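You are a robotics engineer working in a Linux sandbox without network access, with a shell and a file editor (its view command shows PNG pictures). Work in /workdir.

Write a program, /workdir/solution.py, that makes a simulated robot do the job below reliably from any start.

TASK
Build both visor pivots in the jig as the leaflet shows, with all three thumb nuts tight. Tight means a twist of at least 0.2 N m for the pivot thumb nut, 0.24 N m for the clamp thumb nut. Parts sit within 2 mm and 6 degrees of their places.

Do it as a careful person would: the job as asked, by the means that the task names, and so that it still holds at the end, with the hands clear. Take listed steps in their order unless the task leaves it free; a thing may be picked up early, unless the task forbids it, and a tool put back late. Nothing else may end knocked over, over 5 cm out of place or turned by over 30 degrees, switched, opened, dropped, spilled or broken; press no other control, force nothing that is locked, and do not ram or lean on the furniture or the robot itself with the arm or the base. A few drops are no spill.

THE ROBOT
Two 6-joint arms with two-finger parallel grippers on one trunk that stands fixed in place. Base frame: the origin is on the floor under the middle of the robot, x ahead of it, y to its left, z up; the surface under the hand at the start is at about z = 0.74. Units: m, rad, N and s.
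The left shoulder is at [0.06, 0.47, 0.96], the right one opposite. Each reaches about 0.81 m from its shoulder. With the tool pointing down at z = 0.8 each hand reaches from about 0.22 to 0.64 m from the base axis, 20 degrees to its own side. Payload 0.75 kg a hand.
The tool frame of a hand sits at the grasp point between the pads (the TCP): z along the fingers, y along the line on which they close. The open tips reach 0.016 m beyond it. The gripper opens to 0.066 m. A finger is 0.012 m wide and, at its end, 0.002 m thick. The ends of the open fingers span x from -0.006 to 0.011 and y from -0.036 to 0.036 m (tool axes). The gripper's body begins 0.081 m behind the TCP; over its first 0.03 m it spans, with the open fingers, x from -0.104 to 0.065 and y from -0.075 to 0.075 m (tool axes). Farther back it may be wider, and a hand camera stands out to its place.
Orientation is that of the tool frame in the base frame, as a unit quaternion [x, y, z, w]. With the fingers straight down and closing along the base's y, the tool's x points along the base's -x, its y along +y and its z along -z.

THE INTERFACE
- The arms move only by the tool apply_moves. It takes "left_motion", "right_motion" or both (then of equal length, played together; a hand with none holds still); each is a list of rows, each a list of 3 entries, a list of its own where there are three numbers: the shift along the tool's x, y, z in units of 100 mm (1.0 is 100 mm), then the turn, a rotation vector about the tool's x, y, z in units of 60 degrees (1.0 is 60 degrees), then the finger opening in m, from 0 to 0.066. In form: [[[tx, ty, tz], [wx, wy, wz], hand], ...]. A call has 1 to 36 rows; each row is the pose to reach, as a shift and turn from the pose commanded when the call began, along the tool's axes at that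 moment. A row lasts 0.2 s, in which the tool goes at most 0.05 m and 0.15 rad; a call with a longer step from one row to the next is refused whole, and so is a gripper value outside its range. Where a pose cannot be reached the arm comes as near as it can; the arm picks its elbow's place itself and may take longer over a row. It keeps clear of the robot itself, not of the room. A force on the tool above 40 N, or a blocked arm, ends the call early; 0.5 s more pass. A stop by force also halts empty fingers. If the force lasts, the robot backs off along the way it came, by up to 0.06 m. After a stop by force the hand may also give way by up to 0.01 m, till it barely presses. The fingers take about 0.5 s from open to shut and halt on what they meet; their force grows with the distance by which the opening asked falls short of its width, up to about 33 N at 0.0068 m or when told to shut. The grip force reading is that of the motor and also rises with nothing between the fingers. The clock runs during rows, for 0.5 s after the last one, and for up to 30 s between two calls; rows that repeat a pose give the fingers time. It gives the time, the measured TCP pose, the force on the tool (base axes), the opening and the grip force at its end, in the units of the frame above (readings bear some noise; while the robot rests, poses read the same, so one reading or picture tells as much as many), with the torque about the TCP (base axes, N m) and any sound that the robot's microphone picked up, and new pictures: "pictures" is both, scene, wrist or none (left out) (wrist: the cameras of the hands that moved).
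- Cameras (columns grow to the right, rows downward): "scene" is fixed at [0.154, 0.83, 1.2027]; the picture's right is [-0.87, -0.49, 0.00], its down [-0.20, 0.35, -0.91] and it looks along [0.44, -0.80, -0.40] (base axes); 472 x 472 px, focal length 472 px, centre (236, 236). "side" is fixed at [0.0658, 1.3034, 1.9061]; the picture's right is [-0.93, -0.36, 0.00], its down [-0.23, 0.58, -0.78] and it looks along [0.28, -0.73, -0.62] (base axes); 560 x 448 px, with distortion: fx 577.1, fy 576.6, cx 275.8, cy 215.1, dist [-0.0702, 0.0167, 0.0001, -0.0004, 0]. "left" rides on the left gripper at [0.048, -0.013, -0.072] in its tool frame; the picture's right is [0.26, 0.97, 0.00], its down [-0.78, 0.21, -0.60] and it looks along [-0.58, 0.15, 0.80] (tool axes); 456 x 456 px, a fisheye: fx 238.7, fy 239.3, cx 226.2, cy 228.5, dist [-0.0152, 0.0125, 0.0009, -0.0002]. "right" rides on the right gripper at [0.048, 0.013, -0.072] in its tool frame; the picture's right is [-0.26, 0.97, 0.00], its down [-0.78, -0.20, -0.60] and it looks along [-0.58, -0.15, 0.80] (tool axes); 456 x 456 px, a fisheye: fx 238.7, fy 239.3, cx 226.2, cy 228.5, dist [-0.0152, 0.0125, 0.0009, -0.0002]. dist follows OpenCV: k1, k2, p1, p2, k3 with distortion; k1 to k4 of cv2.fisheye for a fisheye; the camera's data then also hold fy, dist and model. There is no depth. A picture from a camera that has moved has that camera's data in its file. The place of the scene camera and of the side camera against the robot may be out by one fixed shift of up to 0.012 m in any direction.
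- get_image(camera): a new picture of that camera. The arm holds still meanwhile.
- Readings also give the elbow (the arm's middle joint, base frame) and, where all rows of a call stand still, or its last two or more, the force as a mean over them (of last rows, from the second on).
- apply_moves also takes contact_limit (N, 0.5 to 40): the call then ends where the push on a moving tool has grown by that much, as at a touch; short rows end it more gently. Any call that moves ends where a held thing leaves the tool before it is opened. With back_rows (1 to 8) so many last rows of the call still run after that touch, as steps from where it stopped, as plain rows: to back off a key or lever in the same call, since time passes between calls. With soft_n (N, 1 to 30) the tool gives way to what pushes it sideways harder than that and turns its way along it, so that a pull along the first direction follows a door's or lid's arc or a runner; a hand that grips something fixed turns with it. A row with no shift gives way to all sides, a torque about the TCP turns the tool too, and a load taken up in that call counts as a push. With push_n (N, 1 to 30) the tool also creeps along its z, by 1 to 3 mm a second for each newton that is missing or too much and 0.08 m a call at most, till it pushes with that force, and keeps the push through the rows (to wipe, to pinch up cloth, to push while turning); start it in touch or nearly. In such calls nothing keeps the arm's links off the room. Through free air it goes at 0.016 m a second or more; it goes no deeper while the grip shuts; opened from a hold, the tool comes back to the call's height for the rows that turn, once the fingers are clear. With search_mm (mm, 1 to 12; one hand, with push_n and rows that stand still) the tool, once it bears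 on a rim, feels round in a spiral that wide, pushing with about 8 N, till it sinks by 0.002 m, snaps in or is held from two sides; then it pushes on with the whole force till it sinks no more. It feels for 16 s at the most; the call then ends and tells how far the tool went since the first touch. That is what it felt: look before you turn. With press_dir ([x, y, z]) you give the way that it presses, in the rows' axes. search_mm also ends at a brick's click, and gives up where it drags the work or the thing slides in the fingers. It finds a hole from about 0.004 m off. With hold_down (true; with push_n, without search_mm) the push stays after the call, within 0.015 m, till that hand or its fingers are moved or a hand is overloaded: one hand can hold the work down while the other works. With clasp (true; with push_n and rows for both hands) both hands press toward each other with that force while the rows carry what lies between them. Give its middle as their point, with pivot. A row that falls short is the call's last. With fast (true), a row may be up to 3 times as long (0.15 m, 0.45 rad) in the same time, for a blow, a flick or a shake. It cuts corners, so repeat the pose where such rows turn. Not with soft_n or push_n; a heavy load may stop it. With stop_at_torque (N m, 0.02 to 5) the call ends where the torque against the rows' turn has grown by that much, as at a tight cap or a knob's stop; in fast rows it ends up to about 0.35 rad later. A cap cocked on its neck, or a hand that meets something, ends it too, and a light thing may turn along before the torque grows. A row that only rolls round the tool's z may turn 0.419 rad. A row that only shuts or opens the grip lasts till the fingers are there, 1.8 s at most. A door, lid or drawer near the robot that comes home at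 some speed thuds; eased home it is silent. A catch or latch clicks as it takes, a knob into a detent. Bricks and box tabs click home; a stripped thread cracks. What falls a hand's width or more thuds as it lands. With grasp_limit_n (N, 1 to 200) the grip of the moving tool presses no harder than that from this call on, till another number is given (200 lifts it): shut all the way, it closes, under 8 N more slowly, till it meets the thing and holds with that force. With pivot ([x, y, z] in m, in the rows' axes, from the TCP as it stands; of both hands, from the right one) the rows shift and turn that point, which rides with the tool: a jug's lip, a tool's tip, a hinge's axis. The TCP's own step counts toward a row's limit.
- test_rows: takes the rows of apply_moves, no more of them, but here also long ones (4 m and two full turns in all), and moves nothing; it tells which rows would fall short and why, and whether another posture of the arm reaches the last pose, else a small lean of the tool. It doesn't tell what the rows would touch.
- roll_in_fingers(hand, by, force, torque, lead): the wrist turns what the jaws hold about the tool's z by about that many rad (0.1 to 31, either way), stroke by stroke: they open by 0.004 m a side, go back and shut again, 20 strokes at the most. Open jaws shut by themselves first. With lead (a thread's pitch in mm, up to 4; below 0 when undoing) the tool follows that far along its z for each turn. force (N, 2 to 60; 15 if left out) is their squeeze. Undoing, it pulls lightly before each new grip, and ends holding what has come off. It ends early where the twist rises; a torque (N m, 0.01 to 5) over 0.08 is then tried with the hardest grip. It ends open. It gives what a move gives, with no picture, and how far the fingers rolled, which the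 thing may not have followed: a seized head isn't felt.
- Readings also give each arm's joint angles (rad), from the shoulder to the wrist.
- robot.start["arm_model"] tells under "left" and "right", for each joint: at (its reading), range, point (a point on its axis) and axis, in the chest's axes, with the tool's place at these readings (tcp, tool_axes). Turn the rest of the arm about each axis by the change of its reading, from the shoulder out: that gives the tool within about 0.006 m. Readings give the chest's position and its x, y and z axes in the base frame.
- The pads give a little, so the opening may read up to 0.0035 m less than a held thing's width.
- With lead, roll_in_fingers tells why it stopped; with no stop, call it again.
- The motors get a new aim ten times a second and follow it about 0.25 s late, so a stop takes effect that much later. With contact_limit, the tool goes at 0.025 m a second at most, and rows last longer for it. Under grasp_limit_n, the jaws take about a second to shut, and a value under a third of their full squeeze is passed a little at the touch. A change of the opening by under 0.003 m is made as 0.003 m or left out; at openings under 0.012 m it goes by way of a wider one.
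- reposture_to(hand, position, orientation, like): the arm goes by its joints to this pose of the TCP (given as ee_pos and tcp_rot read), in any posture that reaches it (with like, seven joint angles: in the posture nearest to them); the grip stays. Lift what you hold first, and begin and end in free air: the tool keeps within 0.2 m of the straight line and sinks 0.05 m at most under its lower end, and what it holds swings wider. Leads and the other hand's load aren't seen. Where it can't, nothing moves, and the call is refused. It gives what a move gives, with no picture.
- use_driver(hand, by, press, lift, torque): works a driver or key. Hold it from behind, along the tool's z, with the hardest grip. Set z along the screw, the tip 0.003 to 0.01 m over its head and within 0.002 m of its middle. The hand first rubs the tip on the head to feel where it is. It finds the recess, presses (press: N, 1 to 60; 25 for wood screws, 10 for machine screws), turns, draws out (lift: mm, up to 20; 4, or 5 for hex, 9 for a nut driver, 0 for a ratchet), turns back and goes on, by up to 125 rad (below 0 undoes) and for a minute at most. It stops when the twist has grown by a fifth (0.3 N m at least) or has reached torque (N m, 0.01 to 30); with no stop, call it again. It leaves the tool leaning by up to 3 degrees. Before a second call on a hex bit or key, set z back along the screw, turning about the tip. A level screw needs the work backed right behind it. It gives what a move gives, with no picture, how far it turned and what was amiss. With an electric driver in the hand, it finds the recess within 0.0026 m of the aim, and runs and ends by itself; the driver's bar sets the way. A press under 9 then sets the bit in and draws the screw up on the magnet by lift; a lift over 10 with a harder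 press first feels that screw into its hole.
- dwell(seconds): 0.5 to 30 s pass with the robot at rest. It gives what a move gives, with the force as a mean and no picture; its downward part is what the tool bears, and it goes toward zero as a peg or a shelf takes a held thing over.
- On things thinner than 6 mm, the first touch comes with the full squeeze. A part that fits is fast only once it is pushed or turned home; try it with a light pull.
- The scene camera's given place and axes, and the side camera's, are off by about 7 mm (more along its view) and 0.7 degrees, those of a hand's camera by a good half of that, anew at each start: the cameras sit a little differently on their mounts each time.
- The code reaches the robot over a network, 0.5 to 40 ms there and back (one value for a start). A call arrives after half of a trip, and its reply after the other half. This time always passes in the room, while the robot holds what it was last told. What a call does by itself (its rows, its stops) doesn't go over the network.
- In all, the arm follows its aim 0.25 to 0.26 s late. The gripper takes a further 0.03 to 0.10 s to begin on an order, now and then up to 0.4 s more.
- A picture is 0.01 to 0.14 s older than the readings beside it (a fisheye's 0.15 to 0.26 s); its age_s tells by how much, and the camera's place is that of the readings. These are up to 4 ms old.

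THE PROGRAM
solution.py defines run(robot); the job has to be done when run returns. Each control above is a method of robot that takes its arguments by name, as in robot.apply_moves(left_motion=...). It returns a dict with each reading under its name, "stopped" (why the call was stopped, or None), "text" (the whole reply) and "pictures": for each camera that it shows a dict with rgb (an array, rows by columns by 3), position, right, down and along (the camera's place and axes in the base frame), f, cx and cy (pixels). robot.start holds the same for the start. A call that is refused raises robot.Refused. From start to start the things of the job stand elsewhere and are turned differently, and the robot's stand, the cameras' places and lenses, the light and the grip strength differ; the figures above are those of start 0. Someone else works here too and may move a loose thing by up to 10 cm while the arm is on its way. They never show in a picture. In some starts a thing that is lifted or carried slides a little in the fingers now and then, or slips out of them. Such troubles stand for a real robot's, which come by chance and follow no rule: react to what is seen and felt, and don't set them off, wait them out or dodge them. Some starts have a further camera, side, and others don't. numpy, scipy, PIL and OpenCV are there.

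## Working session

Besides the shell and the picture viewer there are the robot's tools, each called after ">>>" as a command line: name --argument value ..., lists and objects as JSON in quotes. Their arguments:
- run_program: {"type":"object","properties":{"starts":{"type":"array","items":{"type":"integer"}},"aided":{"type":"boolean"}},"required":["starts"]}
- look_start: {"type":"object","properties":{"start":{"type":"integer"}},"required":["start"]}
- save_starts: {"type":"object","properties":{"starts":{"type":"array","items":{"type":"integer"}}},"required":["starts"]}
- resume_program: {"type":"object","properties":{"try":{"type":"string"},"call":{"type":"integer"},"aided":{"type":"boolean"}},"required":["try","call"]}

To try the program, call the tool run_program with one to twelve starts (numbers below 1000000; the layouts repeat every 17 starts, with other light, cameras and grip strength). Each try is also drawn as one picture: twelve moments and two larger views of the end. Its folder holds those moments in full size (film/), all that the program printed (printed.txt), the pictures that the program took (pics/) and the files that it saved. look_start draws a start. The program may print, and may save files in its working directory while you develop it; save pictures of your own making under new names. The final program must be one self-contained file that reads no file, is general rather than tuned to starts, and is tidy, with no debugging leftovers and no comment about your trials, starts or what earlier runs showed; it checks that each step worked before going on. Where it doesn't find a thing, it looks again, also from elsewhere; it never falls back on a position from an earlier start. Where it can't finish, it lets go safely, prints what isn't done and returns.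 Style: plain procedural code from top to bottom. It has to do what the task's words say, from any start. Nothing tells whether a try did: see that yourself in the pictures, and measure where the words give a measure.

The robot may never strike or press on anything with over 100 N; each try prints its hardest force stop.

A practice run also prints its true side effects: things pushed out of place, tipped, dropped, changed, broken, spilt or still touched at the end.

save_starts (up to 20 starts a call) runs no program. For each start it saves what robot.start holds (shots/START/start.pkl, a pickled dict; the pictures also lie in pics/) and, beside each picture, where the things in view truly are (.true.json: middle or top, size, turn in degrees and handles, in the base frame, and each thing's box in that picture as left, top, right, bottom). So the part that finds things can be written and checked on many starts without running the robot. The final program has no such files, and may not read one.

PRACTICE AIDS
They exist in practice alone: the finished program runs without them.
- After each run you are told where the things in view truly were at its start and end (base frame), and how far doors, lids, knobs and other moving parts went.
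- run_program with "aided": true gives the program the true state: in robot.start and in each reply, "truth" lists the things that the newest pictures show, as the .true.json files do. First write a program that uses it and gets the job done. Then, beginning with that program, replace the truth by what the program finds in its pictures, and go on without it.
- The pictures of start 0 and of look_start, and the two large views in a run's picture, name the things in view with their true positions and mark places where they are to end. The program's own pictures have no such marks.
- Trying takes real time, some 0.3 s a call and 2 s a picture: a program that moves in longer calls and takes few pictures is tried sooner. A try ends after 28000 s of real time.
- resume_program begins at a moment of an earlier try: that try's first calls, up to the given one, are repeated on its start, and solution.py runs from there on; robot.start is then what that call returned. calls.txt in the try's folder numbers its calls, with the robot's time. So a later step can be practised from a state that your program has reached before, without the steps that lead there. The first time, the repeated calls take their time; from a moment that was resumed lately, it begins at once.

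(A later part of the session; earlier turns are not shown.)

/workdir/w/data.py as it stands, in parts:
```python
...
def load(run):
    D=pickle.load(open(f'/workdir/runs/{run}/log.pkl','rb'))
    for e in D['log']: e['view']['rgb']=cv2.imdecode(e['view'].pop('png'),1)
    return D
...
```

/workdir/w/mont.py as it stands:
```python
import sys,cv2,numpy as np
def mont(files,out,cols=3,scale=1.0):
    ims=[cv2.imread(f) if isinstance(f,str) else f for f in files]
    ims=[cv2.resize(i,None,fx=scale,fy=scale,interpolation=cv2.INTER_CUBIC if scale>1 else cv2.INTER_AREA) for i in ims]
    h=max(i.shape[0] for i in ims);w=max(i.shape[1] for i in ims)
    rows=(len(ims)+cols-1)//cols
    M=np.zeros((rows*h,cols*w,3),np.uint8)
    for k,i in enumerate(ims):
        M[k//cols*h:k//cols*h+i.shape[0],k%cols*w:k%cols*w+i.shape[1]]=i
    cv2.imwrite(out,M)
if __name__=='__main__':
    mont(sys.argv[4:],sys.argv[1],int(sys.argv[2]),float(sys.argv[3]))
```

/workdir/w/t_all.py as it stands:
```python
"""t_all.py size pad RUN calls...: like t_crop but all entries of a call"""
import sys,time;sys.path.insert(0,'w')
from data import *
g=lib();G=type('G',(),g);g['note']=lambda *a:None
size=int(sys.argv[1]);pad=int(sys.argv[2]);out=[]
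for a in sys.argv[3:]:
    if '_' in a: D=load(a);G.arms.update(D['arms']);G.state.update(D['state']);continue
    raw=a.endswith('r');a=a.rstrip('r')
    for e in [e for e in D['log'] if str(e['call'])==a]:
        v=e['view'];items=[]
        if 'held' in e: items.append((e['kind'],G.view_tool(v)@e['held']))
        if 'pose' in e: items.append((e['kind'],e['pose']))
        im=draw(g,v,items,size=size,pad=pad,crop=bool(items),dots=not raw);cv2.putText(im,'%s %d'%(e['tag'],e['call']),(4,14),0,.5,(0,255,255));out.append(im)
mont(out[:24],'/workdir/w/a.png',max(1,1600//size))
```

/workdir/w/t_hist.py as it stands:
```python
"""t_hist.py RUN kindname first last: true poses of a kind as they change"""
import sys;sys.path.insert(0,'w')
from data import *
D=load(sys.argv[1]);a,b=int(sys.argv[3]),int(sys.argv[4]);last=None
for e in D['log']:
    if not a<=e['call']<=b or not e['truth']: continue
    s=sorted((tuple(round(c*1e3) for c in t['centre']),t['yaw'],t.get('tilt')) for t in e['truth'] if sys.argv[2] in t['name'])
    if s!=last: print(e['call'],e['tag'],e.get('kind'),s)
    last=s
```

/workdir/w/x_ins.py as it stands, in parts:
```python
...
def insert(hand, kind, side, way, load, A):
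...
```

```bash
cd /workdir; export OMP_NUM_THREADS=1 OPENBLAS_NUM_THREADS=1; python w/t_all.py 520 40 031_start81 105 105r 170 | tail -3; cp w/a.png w/b.png; python w/dbg.py 028_start61 335 352 'full' | cut -c1-170; python w/dbg.py 031_start78 476 492 'full' | cut -c1-170;  python w/dbg.py 028_start65 330 345 'full' | cut -c1-170
```

```text
338 in hand pawl [-0.6 -0.1 0.9 -7.2 -6.2 6.4] 0.7 0.69 gap 11.4
338 work [0.3 0.4 0.7 0.9 1.3 -0.5] 0.76 0.5
338 hover [-2.1 1.2 14.8 -0.5 -2 4.7]
339 poise [-1.8 -0.6] -0.0 [3.2 7.2 6 -1.8 1.2 4.6] Fz 2.7
340 poise [-0.9 0.1] 3.6 [2 -1.7 15.9 0 -7.9 2.3] Fz 2.2
341 poise [0.1 -0.2] 4.9 [1.3 2.9 1.6 0.5 3.2 -1.2] Fz 2.4
342 sunk [0.1 0.2 -4.3] Fz 4.0
343 in hand pawl [-0.2 0 0.4 3.7 6.2 1.1] 0.7 0.69 gap 11.4
343 work [-0.1 0.3 0.1 1.1 0.6 2] 0.76 0.42
343 p8.0 aim[0 0] miss[-0.1 0.3 -4.4] tilt[6 12] Fz3
344 home [0.1 0.3 1.6 7.4 13.9 -2.7] F [-6 4.5 2.8]
348 work [-0.3 -0.3 -0.2 -0.5 1.7 -10.6] 0.71 0.64
348 placed pawl [0 -0.2 1.5 8.3 -1.5 -27.8] 0.78
348 TRUE pawl 1 [0 -1.4 0 0 0 -3.3] 180
348 722s ===== ('pawl', 0)
351 731s examine pawl [372.9 -185.3 748 101 0] [747.3 1] True 0.83
351 731s lay aside right pawl grip [2 0 19.3 0 0] to [283 -50.2 760.3 90 0]
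479 in hand pawl [-0.6 -0.1 0.9 -7.1 -13.2 1.8] 0.66 0.72 gap 11.5
479 work [0.7 -0.5 0.1 0.9 4.5 -5.9] 0.72 0.56
479 hover [-1 0.9 16.3 -1.9 -10.5 4.7]
480 poise [0 -0.1] 2.7 [1.6 2.7 5.2 1 -2.4 3.3] Fz 3.6
481 sunk [0 0.4 -3] Fz 3.7
483 in hand pawl [-0.1 0 0.3 -4.6 -14.1 -2.1] 0.69 0.71 gap 11.5
483 work [0.1 0 0.4 3.9 -5.5 -0.1] 0.76 0.49
483 p8.0 aim[0 0] miss[-0.2 0.4 -5.3] tilt[1 -18] Fz2.4
484 home [0 0.5 0.3 1.3 -18 -2.4] F [-6.6 5.4 6.4]
488 work [-0.1 0.1 -1.1 -2.7 4.9 -0] 0.72 0.74
488 placed pawl [-0.2 0 1.6 10.6 -5.5 -2] 0.77
488 TRUE pawl 1 [-0.1 -0.1 0 0 0 -0.3] 180
488 1004s ===== ('pawl', 0)
491 1013s examine pawl [372.7 -186.3 748 101.2 0] [748 1.3] True 0.77
491 1013s lay aside right pawl grip [2 0 19.3 0 0] to [288.5 -53.3 760.3 -90 0]
331 in hand buffer [0 0.1 0 0.4 10.8 0] 0.67 0.59 gap 11.5
331 work [1.4 -0.3 0.7 -1.8 2.1 3.4] 0.63 0.58
331 hover [-0.1 0.3 17.2 16 1.6 -1571.9]
332 poise [0.6 1.2] 3.6 [-0.9 1 3.8 -2.2 -2.8 -0.3] Fz 2.3
333 poise [-0.2 -0.4] 2.5 [0.7 5.3 -0.1 1.2 2.3 -0.3] Fz 1.1
334 sunk [0.9 0.4 -2.6] Fz 4.5
336 in hand buffer [-0.1 0 0 1 -4.1 0] 0.61 0.59 gap 11.5
336 work [0.2 0 -0.3 -0.1 -1.2 2.4] 0.6 0.53
336 p8.0 aim[0 0] miss[0.8 -0.4 -4.8] tilt[6 -6] Fz2.3
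337 home [0.7 -0.1 -1.5 8.1 -6.4 -1570.5] F [0.4 -1.3 6.2]
341 work [-0.1 0.2 -0.9 -0.2 4.8 -1.9] 0.73 0.75
341 placed buffer [0.2 0.4 1.6 -8.3 0.9 0] 0.78
341 TRUE buffer 0 [1.1 0.8 0 0 0 53] 180
341 713s ===== ('buffer', 1)
342 work [-0.1 -0.6 -0.2 0.4 -1.9 0.4] 0.75 0.59
342 placed pawl [0 -0.2 0.8 0.2 -1 -1] 0.74
342 TRUE pawl 1 [-0.3 -1.1 0 0 0 -0.3] 0
```

View /workdir/w/b.png

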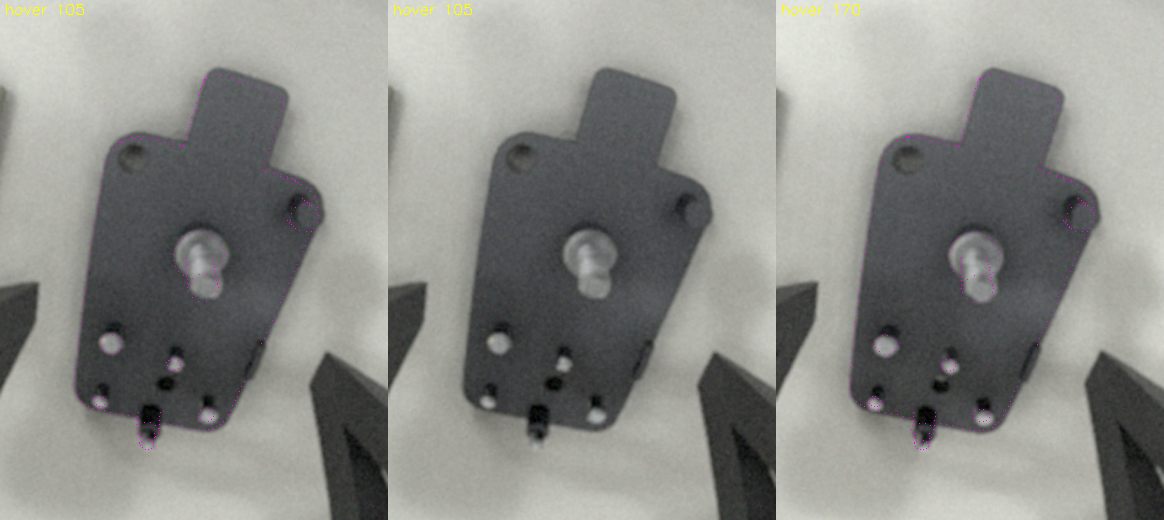

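```bash
cd /workdir; export OMP_NUM_THREADS=1 OPENBLAS_NUM_THREADS=1; python w/t_hist.py 031_start78 pawl 0 490;  python w/t_hist.py 028_start65 buffer 0 345; python w/dbg.py 031_start78 440 478 | cut -c1-150; ls shots | head -30; python - <<'E'
import json,glob
seen={}
for f in sorted(glob.glob('/workdir/shots/*/pics/*.true.json')):
    s=int(f.split('/')[3].replace('start',''))
    L=json.load(open(f));L=L if isinstance(L,list) else L.get('things',L)
    for t in L:
        if t.get('tilt',0)>5: seen.setdefault(s,set()).add((t['name'],t['tilt'],tuple(round(c*1e3) for c in t['centre'])))
for s in sorted(seen): print(s,s%17,seen[s])
E
```

```text
22 survey None [((334, 324, 746), 167.0, 90), ((376, -195, 752), 101.0, 0)]
458 closed pawl [((334, 326, 746), 167.0, 90), ((376, -195, 752), 101.0, 0)]
466 examine pawl [((346, 306, 744), -179.0, 180), ((376, -195, 752), 101.0, 0)]
474 closed pawl [((346, 305, 745), -178.0, 180), ((376, -195, 752), 101.0, 0)]
479 over pawl [((376, -195, 752), 101.0, 0), ((483, 131, 788), -9.0, 179)]
483 over pawl [((376, -195, 752), 101.0, 0), ((484, 131, 774), -10.0, 179)]
488 placed pawl [((376, -195, 752), 101.0, 0), ((484, 130, 772), -10.0, 180)]
22 survey None [((414, 603, 744), 157.0, 180), ((519, -241, 752), 87.0, 0)]
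327 closed buffer [((414, 604, 745), 158.0, 180), ((519, -241, 752), 87.0, 0)]
331 over buffer [((364, 246, 790), 173.0, 179), ((519, -241, 752), 87.0, 0)]
336 over buffer [((364, 247, 776), 173.0, 179), ((519, -241, 752), 87.0, 0)]
341 placed buffer [((364, 247, 772), 173.0, 180), ((519, -241, 752), 87.0, 0)]
444 WATCH -0.04 Fz 13.9 [-0.2 0.4 0.2] {w .63}
444 TRUE clamp 0 [0 0 0 0 0 -147] 0
448 placed clamp [-0.2 0 0.6 -0.3 -5.3 -0] 0.68 {w .76}
448 TRUE clamp 0 [0 0 0 0 0 -147] 0
448 927s ===== ('pawl', 1)
451 936s examine pawl [321.1 320.6 746.1 167.3 89.6] [745.8 89.6] False 0.73
451 936s lay aside left pawl grip [-14.4 14.5 8.9 -86.2 82.5] to [348.5 294.1 761.3 93.8 45.8]
454 take left pawl [-0.5 0 -1 0 0.1 -5.2] 0.78
466 968s examine pawl [333.7 302.7 740 -178.5 0] [739.7 0.9] True 0.87 {i[-0.2 1.3 1.2 | -2 -2 4] .78}
470 take left pawl [-0.6 0.9 0 0 0 0.1] 0.78
0
1
10
11
12
13
14
15
16
2
3
4
5
6
7
8
9
0 0 {('ratchet wheel', 16, (538, 171, 749)), ('pawl', 17, (623, -327, 750))}
1 1 {('pivot cover', 12, (586, 359, 750))}
2 2 {('pivot thumb nut', 29, (571, 489, 751)), ('clamp thumb nut', 28, (439, -25, 754)), ('ratchet wheel', 25, (544, 578, 752))}
3 3 {('pawl', 21, (578, -287, 749)), ('release catch', 22, (402, 465, 755)), ('clamp thumb nut', 21, (485, -127, 753))}
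4 4 {('pivot cover', 8, (616, 176, 751)), ('release catch', 16, (367, 364, 753)), ('back plate', 13, (360, -275, 766))}
5 5 {('clamp thumb nut', 20, (304, -295, 753)), ('ratchet wheel', 26, (494, 369, 752)), ('release catch', 22, (389, -484, 753))}
6 6 {('pivot thumb nut', 23, (422, 217, 750)), ('release catch', 16, (567, 378, 755)), ('pawl', 13, (311, 240, 749))}
7 7 {('clamp thumb nut', 14, (588, -335, 751)), ('release catch', 12, (585, 341, 754))}
8 8 {('pawl', 37, (350, 343, 748)), ('pivot cover', 10, (625, 183, 750))}
9 9 {('pivot thumb nut', 43, (311, 370, 752)), ('release catch', 12, (303, 442, 754)), ('pivot cover', 10, (583, 403, 749))}
10 10 {('pawl', 90, (334, 324, 746)), ('pivot cover', 9, (479, 328, 750)), ('clamp thumb nut', 23, (557, -25, 753)), ('release catch', 10, (309, -293, 752)), ('pivot thumb nut', 32, (312, -190, 751))}
13 13 {('release catch', 13, (255, -342, 754)), ('pivot cover', 8, (524, 441, 751))}
14 14 {('buffer', 180, (414, 603, 744)), ('clamp thumb nut', 24, (475, -287, 753))}
15 15 {('pivot cover', 12, (505, 244, 750))}
16 16 {('pivot cover', 13, (571, -300, 751)), ('clamp thumb nut', 19, (320, -387, 752))}
```

```bash
cd /workdir; export OMP_NUM_THREADS=1 OPENBLAS_NUM_THREADS=1; grep -n "examine buffer" runs/028_start65/dbg.txt | head -3; python w/t_all.py 400 12 031_start78 451r 466r 491r 488r 028_start65 321r 341r 345r
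```

```text
224:[322 684s] examine buffer [415.4 603.3 740.    0.    0. ] [741.6   1.5] True 0.88
245:[346 732s] examine buffer [ 521.9 -242.   748.    -0.     0. ] [748.5   0.7] True 0.83
250:[359 760s] examine buffer [375.4  -7.8 740.    0.    0. ] [739.8   2.2] True 0.86
```

View /workdir/w/a.png

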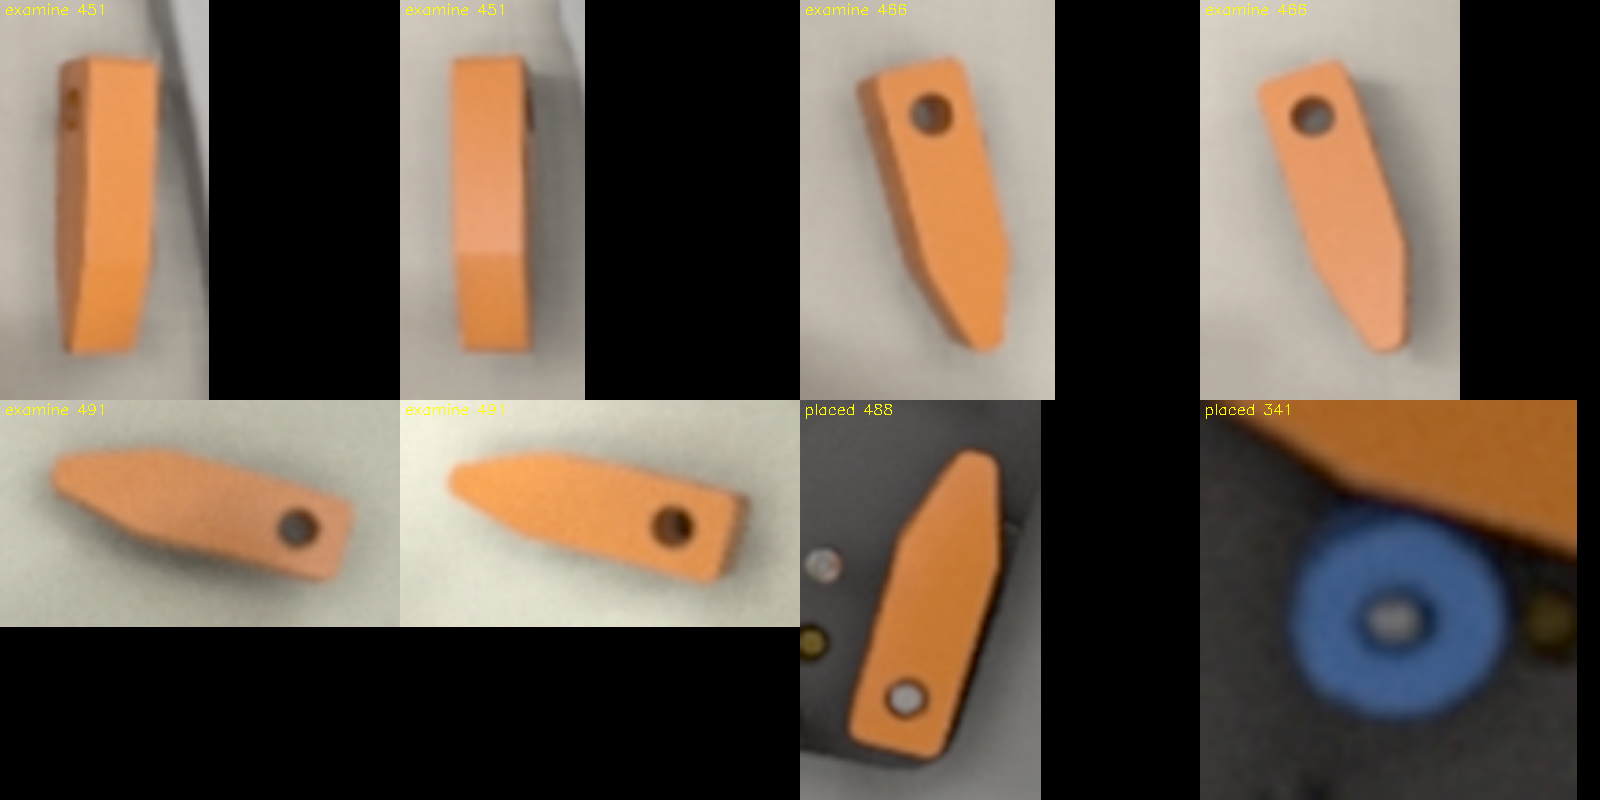

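```bash
cd /workdir; export OMP_NUM_THREADS=1 OPENBLAS_NUM_THREADS=1; grep -n "MISHAP" runs/031_*/dbg.txt | grep -v "start81\|start92" | cut -c1-130; c=$(grep MISHAP runs/031_start89/dbg.txt | head -1 | sed 's/\[\([0-9]*\).*/\1/'); python w/dbg.py 031_start89 $((c-62)) $((c+2)) 'found|next|again|risen|arrive|sunk' | cut -c1-150
```

```text
runs/031_start67/dbg.txt:710:[895 1697s] MISHAP the cover has tipped in the fingers
runs/031_start69/dbg.txt:90:[111 270s] MISHAP the plate slipped out of the fingers
runs/031_start69/dbg.txt:151:[193 455s] MISHAP the plate slipped out of the fingers
runs/031_start71/dbg.txt:866:[1204 2235s] MISHAP the buffer does not go onto its pin
runs/031_start76/dbg.txt:363:[466 953s] MISHAP the catch is not where it seemed to be
runs/031_start76/dbg.txt:618:[743 1498s] MISHAP the cover does not go onto its pin
runs/031_start76/dbg.txt:708:[837 1697s] MISHAP the cover does not go onto its pin
runs/031_start76/dbg.txt:782:[916 1863s] MISHAP the cover does not go onto its pin
runs/031_start76/dbg.txt:849:[989 2017s] MISHAP the cover does not go onto its pin
runs/031_start78/dbg.txt:65:[86 228s] MISHAP the plate is not where it seemed to be
runs/031_start79/dbg.txt:1048:[1442 2687s] MISHAP the nut is not where it seemed to be
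runs/031_start89/dbg.txt:666:[840 1649s] MISHAP the cover does not go onto its pin
runs/031_start90/dbg.txt:894:[1226 2265s] MISHAP the jig is not where it should be
runs/031_start90/dbg.txt:1070:[1419 2662s] MISHAP the cover does not go onto its pin
779 take left cover [0.1 0.7 0.1 0.2 -0.4 -6.8] 0.52
795 1564s examine cover [520.7 128.9 740 180 0] [741.3 0.6] True 0.85 {i[-1.3 0.6 1 | 1 -44 -10] .57}
798 take left cover [-1.3 -0.6 0.1 -0.2 0 -8.4] 0.65
806 hover [0.6 2.3 27.4 4.7 -1.4 -5.9] {i[1.3 -0.2 1.5 | 4 -8 11] .82} {i .85} {w[0.1 -1.5 0.8 | 2 3 6] .7}
807 poise [-0.5 -0.3] 3.4 [2.5 6.1 6 -0.8 -1 7.7] Fz 2.9
809 p19.0 aim[0 0] miss[1.5 0.7 -4] tilt[5 -3] Fz1.1 {i .9} {w .73}
811 poise [-0.5 1.1] 2.7 [0.9 8.3 3.6 2.1 7.2 0.5] Fz 2.9
812 poise [-0.6 1.3] 3.4 [0.8 3.2 11.4 1.6 2.7 1.7] Fz 3.2
813 poise [-0.5 1.3] 3.6 [0.4 2.3 11.9 2.1 4.4 0.2] Fz 2.5
814 poise [-0.3 1] 1.9 [0.1 2.9 16.2 2 0 0.7] Fz 2.1
815 poise [-0.1 0.6] 1.7 [-0.1 6.8 10.5 2.6 5.4 0.1] Fz 3.8
817 p6.0 aim[0 0] miss[0.4 -0.3 0.3] tilt[3 -14] Fz3.6 {i .85} {w .69}
818 poise [-0.1 0.2] 0.5 [0.4 10.9 8.1 1.6 7.2 1] Fz 3.3
820 p6.0 aim[0 0.4] miss[0.5 0 0.3] tilt[0 -18] Fz5.3 {i .82} {w .69}
821 poise [0.9 0.3] -1.4 [0.3 13.9 11.9 0.3 2.2 -8.1] Fz -0.9
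822 poise [-0.8 0.7] 3.0 [0.3 10.2 8.5 2.2 10.6 1.1] Fz 1.4
823 poise [-0.6 0.7] 3.1 [0.2 10.5 7.5 2.3 12.8 -0.3] Fz 4.4
824 poise [-0.7 1.1] 4.4 [-0.1 5 13.8 2.7 9.4 -1.1] Fz 2.8
825 poise [-0.6 0.7] 3.1 [1.2 7.4 11.8 -0.5 11.8 2.1] Fz 3.2
827 p6.0 aim[0 0.8] miss[0.4 0.7 0.8] tilt[-3 -24] Fz6.4 {i .83} {w .67}
828 poise [-0.2 -0.1] -0.5 [0.8 12.6 14.2 -0.2 5.9 6.7] Fz 4.9
830 p6.0 aim[0 -1] miss[0.6 -0.7 0.4] tilt[-1 -26] Fz4.4 {i[0.2 0 0.1 | -0 -27 2] .84} {w .7}
831 poise [-0.5 0.9] 3.1 [0.8 6.8 17 0.3 7.9 -0.1] Fz 2.4
832 poise [-0.5 1.2] 4.4 [0.3 6.1 13.5 0.4 14.6 1.1] Fz 6.5
833 poise [-0.5 1.1] 3.9 [0.2 5.6 14.5 0.4 15.2 1] Fz 4.3
834 poise [-0.1 1.1] 3.7 [-0.7 5.6 14 1.3 16.6 -0.7] Fz 6.6
835 poise [-0.3 0.7] 3.0 [0.1 4.8 17.4 0.3 13.5 -1.8] Fz 4.0
837 p6.0 aim[0 1.4] miss[-0.3 1.2 1.1] tilt[-1 -21] Fz7.6 {i .83} {w .63}
838 poise [0 -0.1] 1.0 [-0.7 9.4 15.6 2.1 12.3 2.2] Fz 5.5
840 p6.0 aim[0 -1.8] miss[-1 -1.9 1.1] tilt[-2 -17] Fz6.7 {i .81} {w .69}
840 1649s MISHAP the cover does not go onto its pin
```

```bash
cd /workdir; export OMP_NUM_THREADS=1 OPENBLAS_NUM_THREADS=1; python w/t_hist.py 031_start89 '' 790 845 | awk '{print $1}' | tr '\n' ' '; python - <<'E'
import sys;sys.path.insert(0,'w')
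from data import *
for r,a,b in (('031_start89',798,930),('031_start90',1380,1460),('031_start67',850,900)):
    D=load(r);print(r)
    for e in D['log']:
        if a<=e['call']<=b and e['truth'] and e['tag'] in('over','placed'):
            J=[t for t in e['truth'] if t['name']=='pivot jig'][0];y=np.radians(J['yaw']);R=np.array([[np.cos(y),np.sin(y)],[-np.sin(y),np.cos(y)]])
            s=''
            for t in e['truth']:
                p=R@(np.array(t['centre'][:2])-J['centre'][:2])*1e3
                if abs(p[0])<130 and abs(p[1])<50 and (t['name']=='pivot cover' or t['tilt']%180>1): s+=' %s(%.0f,%.0f,%.0f) y%d t%d'%(t['name'][-5:],*p,t['centre'][2]*1e3,(t['yaw']-J['yaw']+90)%180-90,t['tilt'])
            print(e['call'],e['tag'],s)
E
python w/dbg.py 031_start90 1380 1420 'found|next|again|risen|arrive|sunk' | cut -c1-150;python w/dbg.py 031_start67 850 896 'found|next|again|risen|arrive|sunk' | cut -c1-150
```

```text
795 802 806 809 817 820 827 830 837 840 031_start89
806 over  cover(-72,-2,807) y-1 t0 cover(73,-1,781) y0 t0
809 over  cover(-72,0,795) y-1 t0 cover(73,-1,781) y0 t0
817 over  cover(-71,1,785) y-1 t1 cover(73,-1,781) y0 t0
820 over  cover(-71,1,786) y0 t1 cover(73,-1,781) y0 t0
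827 over  cover(-71,1,786) y0 t1 cover(73,-1,781) y0 t0
830 over  cover(-71,1,785) y-1 t2 cover(73,-1,781) y0 t0
837 over  cover(-71,0,786) y1 t1 cover(73,-1,781) y0 t0
840 over  cover(-71,1,787) y-2 t1 cover(73,-1,781) y0 t0
868 placed  cover(73,-1,781) y0 t0
870 placed  cover(73,-1,781) y0 t0
885 over  cover(-71,-2,809) y-1 t0 cover(73,-1,781) y0 t0
892 over  cover(-72,0,794) y-1 t1 cover(73,-1,781) y0 t0
898 over  cover(-72,0,781) y-1 t1 cover(73,-1,781) y0 t0
903 placed  cover(-71,1,781) y-1 t0 cover(73,-1,781) y0 t0
914 over  cover(-71,1,781) y-1 t0 cover(73,-1,781) y0 t0
917 over  cover(-71,1,781) y-1 t0 cover(73,-1,781) y0 t0 b nut(-54,-0,798) y-60 t3
927 placed  cover(-71,1,781) y-1 t0 cover(73,-1,781) y0 t0
031_start90
1383 over  cover(73,-1,795) y0 t1
1389 over  cover(72,-1,784) y0 t3
1392 over  cover(72,-1,783) y0 t3
1397 over  cover(72,-1,782) y1 t2
1399 over  cover(72,-1,782) y1 t2
1406 over  cover(72,0,784) y1 t5
1414 over  cover(73,1,784) y1 t5
1419 over  cover(72,0,785) y-1 t2
1447 placed 
1448 placed 
1460 over  cover(77,-0,806) y0 t1
031_start67
851 over  cover(65,-0,800) y0 t3
856 over  cover(66,-0,800) y0 t1
860 over  cover(73,-0,794) y0 t4
865 over  cover(72,1,783) y-1 t4
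872 over  cover(72,1,783) y-1 t4
876 over  cover(72,1,783) y0 t4
881 over  cover(72,2,785) y0 t3
888 over  cover(72,2,784) y1 t6
895 over  cover(72,1,786) y-2 t4
1380 poise [0.3 -0.4] 2.9 [2.5 4.8 6.5 -1.6 -2.2 3.2] Fz 2.1
1383 p19.0 aim[0 0] miss[0.9 -0.2 -5.4] tilt[-7 -1] Fz2.5 {i .89} {w .79}
1385 poise [0.2 -1.1] 4.4 [0.3 4.1 2.7 1.4 5.2 -0.1] Fz 3.2
1386 poise [0.2 -1.1] 3.8 [-0.5 -1.1 12 0.8 -4.9 0.1] Fz 1.7
1387 poise [0.1 -0.6] 3.4 [-0.4 0.4 9.9 0.8 -3.2 2.6] Fz 2.7
1389 p6.0 aim[0 0] miss[0.7 -0.7 -1.3] tilt[-8 -48] Fz1.7 {i[0.2 0 0.1 | -3 -41 -1] .84} {w .74}
1390 poise [0.1 -0.2] 2.0 [-0.6 5.6 4.3 2 3.1 0.9] Fz 3.7
1392 p6.0 aim[0 0.4] miss[0.7 -0.2 -0.8] tilt[-8 -63] Fz3.6 {i[0.2 0 0.1 | -1 -55 -3] .87} {w .75}
1393 poise [0.3 -0.9] 1.4 [-0.2 6.1 6.5 -2.9 2.5 3] Fz 1.9
1394 poise [-0.1 -0.3] 2.8 [-0.5 5.9 4.1 0.1 5.7 1] Fz 3.8
1399 p6.0 aim[0 0.6] miss[0.6 -0.2 -3.1] tilt[-5 -30] Fz6.7 {i[0.1 0 0.1 | -1 -33 -1] .8} {w .74} {i .8} {w .74}
1400 poise [-0.3 -0.5] 2.8 [0.3 4.9 5.8 -2.6 5.3 2.5] Fz 4.5
1401 poise [-0.4 -0.6] 2.8 [-0.5 2.9 10.3 -0.7 0.6 2.7] Fz 3.1
1402 poise [-0.4 -0.7] 3.2 [-0.7 3.7 7.2 -1 6.6 1] Fz 4.0
1403 poise [-0.3 -0.6] 2.7 [-1.5 4.6 7.4 0.7 6.6 1.2] Fz 2.6
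1406 p6.0 aim[0 0.8] miss[1 0.7 0.5] tilt[-0 -72] Fz4.2 {i[0.8 -0.1 0.4 | -2 -67 0] .65} {w .75}
1407 poise [0.2 -0.9] 1.5 [-2 6.8 7.6 -1.7 6.8 2.7] Fz 3.4
1408 poise [-0.3 -1.1] 2.9 [-2.1 3.7 10.2 -1.9 6.2 3.2] Fz 4.3
1409 poise [-0.3 -1.2] 3.3 [-0.8 2.2 10.9 -7.2 7.3 5.5] Fz 2.8
1410 poise [0 -1.2] 3.1 [-2.5 1.3 13.4 -3.5 5.8 -2.2] Fz 3.6
1411 poise [0 -0.8] 2.2 [-2.8 3.4 12.8 -3.2 6.3 -0.7] Fz 3.6
1414 p6.0 aim[0 1] miss[1.1 0.8 -1.1] tilt[-0 -48] Fz8.8 {i[0.5 -0.1 -0.1 | 1 -46 -7] .6} {w .67}
1415 poise [0.2 -0.5] -0.0 [-1.9 10.2 8.3 -7.6 11.7 1.3] Fz 2.6
1416 poise [0.4 -0.5] -0.3 [-3.1 11 12.1 -4.6 6.7 -3.6] Fz 4.2
1419 p6.0 aim[0 -1.8] miss[1.4 -1.6 -0.2] tilt[-3 -24] Fz4.4 {i .64} {w .7}
1419 2662s MISHAP the cover does not go onto its pin
851 p19.0 aim[-0.2 -0.2] miss[-2.7 0.3 2.9] tilt[2 -46] Fz14.1 {i[0.3 0 0 | -0 -51 -2] .48} {w[-1.5 -0.1 0.9 | -0 -1 1] .76}
852 poise [0.3 1.2] 2.9 [1 -6.2 0.4 4.2 -2.6 -1.2] Fz 8.2
853 poise [-0.3 -1.1] 2.9 [1.3 -10.8 8.6 -1.2 -3.4 -2.1] Fz 9.6
854 poise [0.2 0.7] 2.8 [1 -5.3 -1.3 2.4 1.4 -0.6] Fz 9.7
856 p19.0 aim[-0.2 -0.2] miss[-6.5 -0.8 3] tilt[-9 62] Fz15.1 {i[-4.9 -1.7 -0.2 | -11 58 14] .46} {w .69}
857 poise [-0.4 0.6] -2.7 [1.6 0.2 7.3 3.6 -7.5 -3] Fz 3.2
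858 poise [-0.2 0.4] -1.6 [2.3 2.3 5.8 1.1 -6 1.6] Fz 3.6
860 p19.0 aim[-0.2 -0.2] miss[1 -1.1 -4.7] tilt[-4 1] Fz3.5 {i[0.7 -0.3 -0.8 | 2 2 16] .49} {w .7}
862 poise [0.3 -0.2] -2.2 [0.5 10.7 -3.6 2.6 4.7 0.8] Fz 2.4
865 p6.0 aim[0 0] miss[0.7 -0.2 -1.7] tilt[-4 -11] Fz8.7 {i[-0.1 0 -0.1 | 1 -2 -0] .5} {w .66}
866 poise [-0.7 -0.7] 0.8 [1.1 6.2 3.9 1.7 0.7 3.3] Fz 2.7
867 poise [-0.7 -1.4] 2.2 [0.7 3.7 5.9 1.6 3.1 -0.4] Fz 2.9
868 poise [-1.1 -1.3] 1.0 [0.6 5.7 7 2.6 4.9 2.8] Fz 2.7
869 poise [-0.2 -0.6] -0.3 [1.4 11.1 3.3 -1.2 6.4 3.5] Fz 3.0
872 p6.0 aim[0 0.4] miss[0.3 -0.5 -1.9] tilt[-5 -11] Fz6.8 {i[0.1 0.2 -0.2 | -3 -4 -8] .49} {w .71}
873 poise [0 0.2] -1.4 [0.7 15 3.4 2.8 4.2 -0.3] Fz 4.0
876 p6.0 aim[0 0.6] miss[-0.5 0 -0.7] tilt[-6 -34] Fz5.7 {i[0 0 0 | -8 -34 -3] .48} {w .7}
877 poise [-1.3 -0.6] 4.4 [1.6 6.6 4.5 3.2 9.8 -0.3] Fz 2.8
878 poise [-0.8 -0.3] 1.4 [2.4 11 4.7 0.3 8.5 3.6] Fz 2.2
879 poise [-0.2 0.1] 0.8 [2.2 15.2 0.2 1.6 12.3 -2.5] Fz 0.2
881 p6.0 aim[0 0.8] miss[0.4 0.5 -0.3] tilt[-7 -24] Fz4.4 {i[1 0.5 -1 | -14 -25 -8] .51} {w .68}
882 poise [-0.2 -0.7] 2.1 [1.1 11.5 5.4 2 9 -1.2] Fz 1.2
883 poise [-0.6 -1] 4.1 [1.6 7.3 7.6 0 9.2 3.3] Fz 5.5
884 poise [-0.5 -1.3] 5.0 [0.7 6 5.4 0.5 14.6 2.2] Fz 6.2
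885 poise [-0.2 -0.9] 3.5 [1.8 4.9 10.6 -2.7 8.2 3.1] Fz 4.3
888 p6.0 aim[0 1.4] miss[2.3 1.3 -0.8] tilt[2 -44] Fz7.9 {i[0.6 0 0.3 | -6 -44 0] .47} {w[1.4 0 0.1 | 7 3 4] .65}
889 poise [0.4 -1.6] -2.0 [0.6 15.7 6.9 -5.2 15.1 2.2] Fz 6.2
890 poise [0 -1.7] -1.3 [-0.6 17 7.7 -3.7 16.8 4.9] Fz 4.8
891 poise [-0.1 -1.7] -0.6 [-1.3 16.1 12 -2.7 14.3 1.6] Fz 2.5
892 poise [-0.3 -1.9] 0.9 [-0.8 16.6 8.8 -6.5 22 2.7] Fz 6.0
893 poise [0 -1.8] -0.5 [-1.7 15.1 19.8 -4.8 10.3 -0.3] Fz 3.4
895 1697s MISHAP the cover has tipped in the fingers {i[0.5 0.1 -0.2 | 6 -30 -5] .56} {w[1.3 -0.2 -0.7 | -3 -1 -1] .62}
```

```bash
cd /workdir; cat > w/t_peck.py <<'E'
import sys,re,glob,collections,numpy as np
R=collections.defaultdict(list)
for p in sys.argv[1:]:
  for f in sorted(glob.glob('/workdir/runs/%s_*/dbg.txt'%p)):
    n=0
    for l in open(f):
        m=re.search(r"===== \('(\w+)', (\d)\)",l)
        if m: stage=m[1];side=m[2];R[stage,'n'].append(0)
        m=re.search(r'\[(\d+) .*peck (\S+) \[(.*?)\] \[(.*?)\] \[(.*?)\].* F \[(.*?)\]',l)
        if m: R[stage,m[2]].append((f.split('/')[-2][9:]+':'+m[1],[float(x) for x in m[4].split()],[float(x) for x in m[5].split()],[float(x) for x in m[6].split()]))
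for k,L in R.items():
    if k[1]=='n':continue
    M=np.array([l[1] for l in L]);ok=M[:,2]<-3.2;print(k,len(L),'pecks',ok.sum(),'sunk')
L=[l for l in R['cover','6.0'] if not l[0].startswith('76')]
for l in sorted(L,key=lambda l:l[1][2]): print(l[0],l[1],'t',round(l[2][1]),'F',l[3][2],end=' | ')
E
python w/t_peck.py 028 031 | fold -w 230
```

```text
('plate', '6.0') 81 pecks 48 sunk
('clamp', '15.5') 36 pecks 25 sunk
('pawl', '8.0') 63 pecks 45 sunk
('buffer', '8.0') 81 pecks 42 sunk
('catch', '8.0') 74 pecks 40 sunk
('wheel', '29.0') 40 pecks 40 sunk
('wheel', '9.5') 57 pecks 40 sunk
('cover', '19.0') 122 pecks 46 sunk
('cover', '6.0') 90 pecks 37 sunk
('nut', '11.0') 48 pecks 34 sunk
63:554 [-0.6, -0.2, -5.2] t 4 F 2.8 | 67:964 [0.5, -1.0, -5.2] t -4 F 2.1 | 85:606 [0.6, -0.5, -5.2] t -2 F 4.4 | 61:729 [0.2, -0.4, -5.0] t -3 F 4.4 | 66:741 [-0.5, -0.4, -4.9] t 6 F 2.9 | 69:1156 [1.5, -0.3, -4.9] t -6 F 3.6 | 7
4:698 [2.3, -0.5, -4.9] t -5 F 5.6 | 60:865 [0.4, 1.2, -4.8] t -3 F 4.3 | 89:753 [0.6, -0.1, -4.8] t -10 F 3.6 | 90:1527 [1.9, 0.3, -4.7] t -9 F 3.2 | 62:814 [-0.3, 0.2, -4.6] t 0 F 3.0 | 66:681 [1.1, -0.4, -4.6] t -10 F 3.9 | 62:
783 [0.3, -0.4, -4.5] t -11 F 4.3 | 72:941 [1.4, -0.0, -4.5] t -6 F 1.4 | 71:1538 [-0.5, 0.5, -4.4] t 1 F 3.8 | 89:898 [1.2, -0.1, -4.4] t -7 F 1.4 | 61:680 [-1.1, -0.0, -4.2] t 2 F 2.5 | 63:701 [0.0, -0.6, -4.2] t -11 F 2.1 | 70:
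687 [1.0, -0.4, -4.2] t -14 F 2.8 | 74:735 [1.0, -0.0, -4.2] t -7 F 1.4 | 73:995 [0.4, 0.6, -4.1] t -16 F 5.9 | 65:664 [0.1, 0.1, -4.0] t -8 F 1.6 | 79:1322 [0.2, 0.3, -4.0] t -4 F 4.7 | 73:954 [1.5, -0.9, -3.8] t -25 F 1.8 | 72:8
88 [1.4, -1.0, -3.7] t -24 F 3.6 | 67:995 [0.1, 0.5, -3.7] t -1 F 3.1 | 78:830 [-1.3, 0.4, -3.7] t -15 F 2.5 | 78:876 [0.2, -0.4, -3.6] t -2 F 2.9 | 85:638 [0.5, 0.2, -3.6] t -3 F 1.8 | 65:626 [-1.3, -0.9, -3.5] t 2 F 0.9 | 69:109
5 [0.2, -0.2, -3.5] t -5 F 3.2 | 71:1482 [0.5, -0.1, -3.5] t -18 F 3.8 | 90:1485 [0.8, -0.9, -3.5] t -24 F 6.1 | 60:819 [0.3, -0.3, -3.4] t -5 F 1.3 | 70:723 [-0.3, -0.2, -3.4] t 2 F 3.0 | 79:1289 [-0.1, 0.1, -3.4] t -5 F 1.8 | 90
:1399 [0.6, -0.2, -3.1] t -30 F 6.7 | 75:868 [2.7, 0.1, -2.0] t -32 F 5.5 | 67:872 [0.3, -0.5, -1.9] t -11 F 6.8 | 67:865 [0.7, -0.2, -1.7] t -11 F 8.7 | 75:876 [2.7, -0.1, -1.3] t -18 F 3.3 | 90:1389 [0.7, -0.7, -1.3] t -48 F 1.7
 | 90:1414 [1.1, 0.8, -1.1] t -48 F 8.8 | 67:888 [2.3, 1.3, -0.8] t -44 F 7.9 | 90:1392 [0.7, -0.2, -0.8] t -63 F 3.6 | 67:876 [-0.5, 0.0, -0.7] t -34 F 5.7 | 67:881 [0.4, 0.5, -0.3] t -24 F 4.4 | 90:1419 [1.4, -1.6, -0.2] t -24 F
 4.4 | 63:607 [1.0, -0.5, -0.1] t -67 F 5.6 | 63:599 [1.3, -0.5, 0.2] t -6 F 4.3 | 71:1472 [0.3, 0.4, 0.2] t -14 F 4.7 | 89:817 [0.4, -0.3, 0.3] t -14 F 3.6 | 89:820 [0.5, -0.0, 0.3] t -18 F 5.3 | 89:830 [0.6, -0.7, 0.4] t -26 F 4
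.4 | 90:1478 [0.2, -0.1, 0.4] t -14 F 5.0 | 90:1406 [1.0, 0.7, 0.5] t -72 F 4.2 | 63:614 [-0.1, 0.2, 0.8] t -27 F 6.1 | 89:827 [0.4, 0.7, 0.8] t -24 F 6.4 | 90:1481 [0.4, 1.0, 0.8] t -22 F 4.0 | 63:617 [0.5, 0.3, 0.9] t -17 F 5.7 
| 71:1477 [0.3, -0.7, 0.9] t -54 F 5.5 | 89:837 [-0.3, 1.2, 1.1] t -21 F 7.6 | 89:840 [-1.0, -1.9, 1.1] t -17 F 6.7 | 75:890 [2.7, -1.3, 1.6] t -25 F 7.0 | 75:883 [2.6, 0.8, 1.9] t -16 F 6.6 | 
```

```bash
cd /workdir; cat >> w/t_peck.py <<'E'
for key in (('cover','19.0'),('buffer','8.0'),('catch','8.0'),('plate','6.0')):
    print('\n',key);run=None
    for l in R[key]:
        if l[0][:2]!=run: run=l[0][:2];print('\n'+run,end=' ')
        print(('(%.1f,%.1f)'%tuple(l[1][:2]) if l[1][2]>-3.2 else '*'),end=' ')
E
python w/t_peck.py 028 031 | sed -n '12,$p' | grep -v "^.. \* \* $" | cut -c1-260
```

```text
 ('cover', '19.0')

60 * (-0.1,-1.4) * 
61 * (-0.9,1.3) * 
62 (-0.6,0.5) * * 
63 * (-0.5,-0.8) * (-0.8,0.3) (-0.4,-0.5) * 
65 * (-1.7,0.4) * 
72 (-0.6,-0.1) * (-0.6,-0.5) * 
73 (-0.6,0.5) * (-0.2,-0.8) * 
75 (-0.8,-0.6) (0.3,-0.6) (0.3,-0.6) (-0.3,0.2) (1.6,-1.2) (0.5,-0.6) (0.5,-0.8) (0.2,-0.3) (1.2,-0.7) (0.6,-0.1) (-2.0,-0.6) (-1.6,0.2) * (-3.0,-0.4) (-0.1,-0.7) (1.8,-0.2) (-0.2,-0.6) (0.6,0.8) (-0.7,-0.4) (-0.1,0.2) (1.4,-0.8) (-1.3,-1.2) (-1.7,-0.4) (1.9,1
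67 (-0.5,3.2) (-0.2,1.2) (-1.2,1.1) (-1.0,1.0) (0.3,0.7) (-2.7,0.3) (-6.5,-0.8) * (-1.5,2.1) * * 
69 * (-1.0,-0.1) * 
71 (-1.3,-0.4) * * 
76 * * (-1.2,-1.2) * * * 
78 (-0.5,0.1) * * 
89 * * * 
90 * (-1.2,0.2) * (-0.5,-0.5) * 
 ('buffer', '8.0')

61 * (-0.6,0.6) * 
63 (-0.1,0.4) (0.4,-0.1) * * 
65 * (-0.6,0.1) * 
66 * (0.9,-0.7) * 
70 (-1.9,1.8) (-0.2,0.5) * * 
73 * (-0.5,0.3) * 
69 * (0.2,0.4) (-0.2,-1.6) (-0.2,-1.6) * 
71 * (0.7,-1.6) (0.7,-1.0) (0.8,-0.8) (1.9,-0.6) (-0.1,-0.5) (0.2,0.1) (1.1,-0.0) (1.0,-0.0) (-0.6,0.1) * (-0.5,0.4) (0.4,0.5) (0.6,0.7) (-0.2,-0.1) * 
76 (0.2,-0.6) (-0.3,-0.0) (0.5,0.9) (-0.4,0.3) (-0.0,-0.6) (0.2,1.8) * (0.5,-0.1) * 
78 (0.0,-0.3) * (0.2,-0.3) (-0.1,-0.7) (-0.6,1.6) (-1.2,1.2) * 
81 * 
85 (0.4,-0.4) * (0.6,-0.3) * 
92 * 
 ('catch', '8.0')

61 * (0.8,0.0) * 
63 * (1.7,-0.7) * 
65 (-1.5,-0.0) * * 
70 (-0.3,0.8) (-0.2,0.5) (-0.2,0.5) (0.1,1.5) (0.1,1.0) * * 
72 (0.9,-0.6) (0.2,0.2) * (-0.2,-0.5) (0.5,0.1) (-0.3,0.3) * 
73 * (1.0,0.4) (0.9,0.6) * 
75 * (0.2,-0.1) * 
71 (-0.3,0.2) (0.2,-0.5) * * 
74 (0.9,0.4) * * 
76 * (-0.5,-0.4) (-0.0,0.0) (1.2,0.0) (-1.6,0.7) (1.4,0.7) * 
78 (0.3,-0.3) (-0.6,0.2) (0.8,-0.2) * * 
89 * (-0.4,0.2) (0.9,-0.0) * 
90 * (-12.9,-0.1) (24.9,1.2) (-18.9,-1.3) (10.0,-0.7) (0.2,0.1) * 
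 ('plate', '6.0')

60 (-0.0,-0.7) * * 
63 * (0.3,0.5) * 
64 (-2.4,-0.1) * * 
65 (-0.9,-0.6) (-2.0,-0.1) * * 
68 (-0.6,0.3) * (-0.2,0.7) * 
70 * (-1.2,1.7) * 
72 (-1.2,0.4) * (-0.1,1.1) * 
73 * (-0.8,1.0) * 
75 * (0.6,0.0) (-1.0,-1.4) (-0.3,-1.7) (-1.1,0.4) (-0.2,-1.3) (-0.3,-1.0) (-0.6,-2.1) (-2.3,0.0) * 
67 (2.1,0.4) * * 
69 (-0.9,0.3) (-1.4,-0.4) * * 
74 (-0.9,-0.8) (0.8,-1.8) (-0.7,-1.0) (-0.5,-0.7) * * 
76 (-0.5,-0.3) * * 
81 (-1.5,-0.3) * (5.2,-1.0) * 
89 (-0.8,-0.5) * (-0.8,-0.0) (-0.0,0.8) * 
90 * (-0.8,0.4) * 
```

```bash
cd /workdir; export OMP_NUM_THREADS=1 OPENBLAS_NUM_THREADS=1; python w/dbg.py 031_start90 1195 1228 'found|next|again|risen|arrive|sunk' | cut -c1-170; python w/dbg.py 031_start67 805 850 'found|next|again|risen|arrive|sunk|poise' | cut -c1-170
```

```text
1198 hover [6.9 -3.2 19.4 -4.8 -8.7 -19.8] {i .71} {w[-6.4 0.5 -1.7 | -2 4 19] .42}
1199 poise [-0.9 -0.8] 2.6 [2.5 7.8 3.1 2.4 0.5 2.2] Fz 1.5
1200 poise [0.6 -0.1] 4.3 [2 8.2 -3 -0.9 5.1 2.8] Fz 2.3
1202 p8.0 aim[0 0] miss[-12.9 -0.1 -0.1] tilt[-10 -7] Fz7.1 {i .67} {w[12.8 0.2 0.6 | 4 4 -9] .37}
1203 poise [0.6 -1.3] 3.4 [1.7 8.6 -2.2 3 -0.3 1.3] Fz 2.4
1204 poise [1.1 0.5] 5.0 [0.5 5.6 -2.7 -1 2.7 1.2] Fz 1.7
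1205 poise [-0.5 0.5] 3.8 [1.3 0.4 9.4 1.3 -7.1 -0.2] Fz 2.3
1207 p8.0 aim[0 0] miss[24.9 1.2 1.3] tilt[2 3] Fz8.2 {i .69} {w[-23.9 -0.9 -1.5 | -4 -1 2] .39}
1208 poise [-0.3 0.5] 3.2 [1.1 5.7 0.3 0.9 4 -1.1] Fz 2.7
1209 poise [-0.5 1.4] 1.3 [0.5 6.7 4.9 0.5 3.5 2.3] Fz 4.7
1210 poise [-0.3 0.7] 1.3 [0.6 8 4.2 0.8 3.4 4.7] Fz 3.0
1212 p8.0 aim[0 0] miss[-18.9 -1.3 0.7] tilt[-12 -5] Fz7.6 {i .64} {w[18.7 1.5 0.7 | 5 -1 -4] .38}
1213 poise [1.1 -0.5] 2.6 [0.6 6.8 4.2 -0.8 -4 1.2] Fz 3.0
1214 poise [0.8 -1.1] 2.9 [2.6 10.4 -3.6 -4.4 2 3.4] Fz 2.0
1215 poise [-0.8 0.7] 4.0 [2 2.7 7.9 -2.3 -2 1.7] Fz 2.4
1216 poise [0.5 0.9] 3.5 [-1.3 8.6 -3.2 0.9 8.9 -3.8] Fz 1.4
1217 poise [-0.3 -0.6] 1.8 [1.3 12.1 -4.3 0.4 7.7 4.2] Fz 1.3
1219 p8.0 aim[0 0] miss[10 -0.7 -0.4] tilt[6 14] Fz6.8 {i .67} {w[-12.1 -1 0.4 | -8 -4 9] .41}
1220 poise [1.1 1] 4.6 [-2 1.6 7.6 0 -4.1 -0.7] Fz 3.3
1221 poise [-0.4 -0.9] 2.7 [0.2 7 1.9 3 -0.1 -1.9] Fz 1.3
1222 poise [-0.8 -0.7] 3.6 [1.9 6.4 0.3 0.8 2.7 4.1] Fz 3.4
1223 poise [0.3 1.1] 2.2 [-0.6 7.9 1.5 -0.6 4.5 0.5] Fz 0.6
1224 poise [-1.4 0.3] 3.3 [1.4 3 8.4 1.5 0.2 -0.3] Fz 2.1
1226 2265s MISHAP the jig is not where it should be {i .64} {w[18.5 0.2 0.3 | 8 6 -6] .35}
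811 1530s examine cover [516.5 -298.2 748 89.5 0] [747.9 0.4] True 0.87
814 take right cover [-0.7 0 0.1 0 0.1 3.6] 0.63
821 hover [2.5 -3 24.6 -1.9 35.1 0.3] {i[0.3 0.1 1.2 | 2 -3 -6] .83} {i[0.7 -1.6 -0.5 | 6 36 2] .43} {w .75}
825 p19.0 aim[0 0] miss[-0.5 3.2 4.5] tilt[-0 -20] Fz11.3 {i[0 2.4 0.3 | -11 -17 7] .51} {w .73}
830 p19.0 aim[0 0] miss[-0.2 1.2 4.4] tilt[-3 2] Fz12.3 {i[0.2 0.2 0.3 | -2 -6 -2] .45} {w .73}
835 p19.0 aim[0 0] miss[-1.2 1.1 4.6] tilt[-2 -25] Fz12.2 {i[0.2 0 0.3 | -4 -32 2] .47} {w .74}
840 p19.0 aim[0 0] miss[-1 1 4.8] tilt[8 -32] Fz14.1 {i[1.5 0.1 -0.4 | 1 -45 -6] .52} {w .75}
847 p19.0 aim[0.2 0] miss[0.3 0.7 4.1] tilt[6 -59] Fz15.3 {i[-0.3 -0.1 -0.5 | 3 -68 0] .52} {w .68}
```

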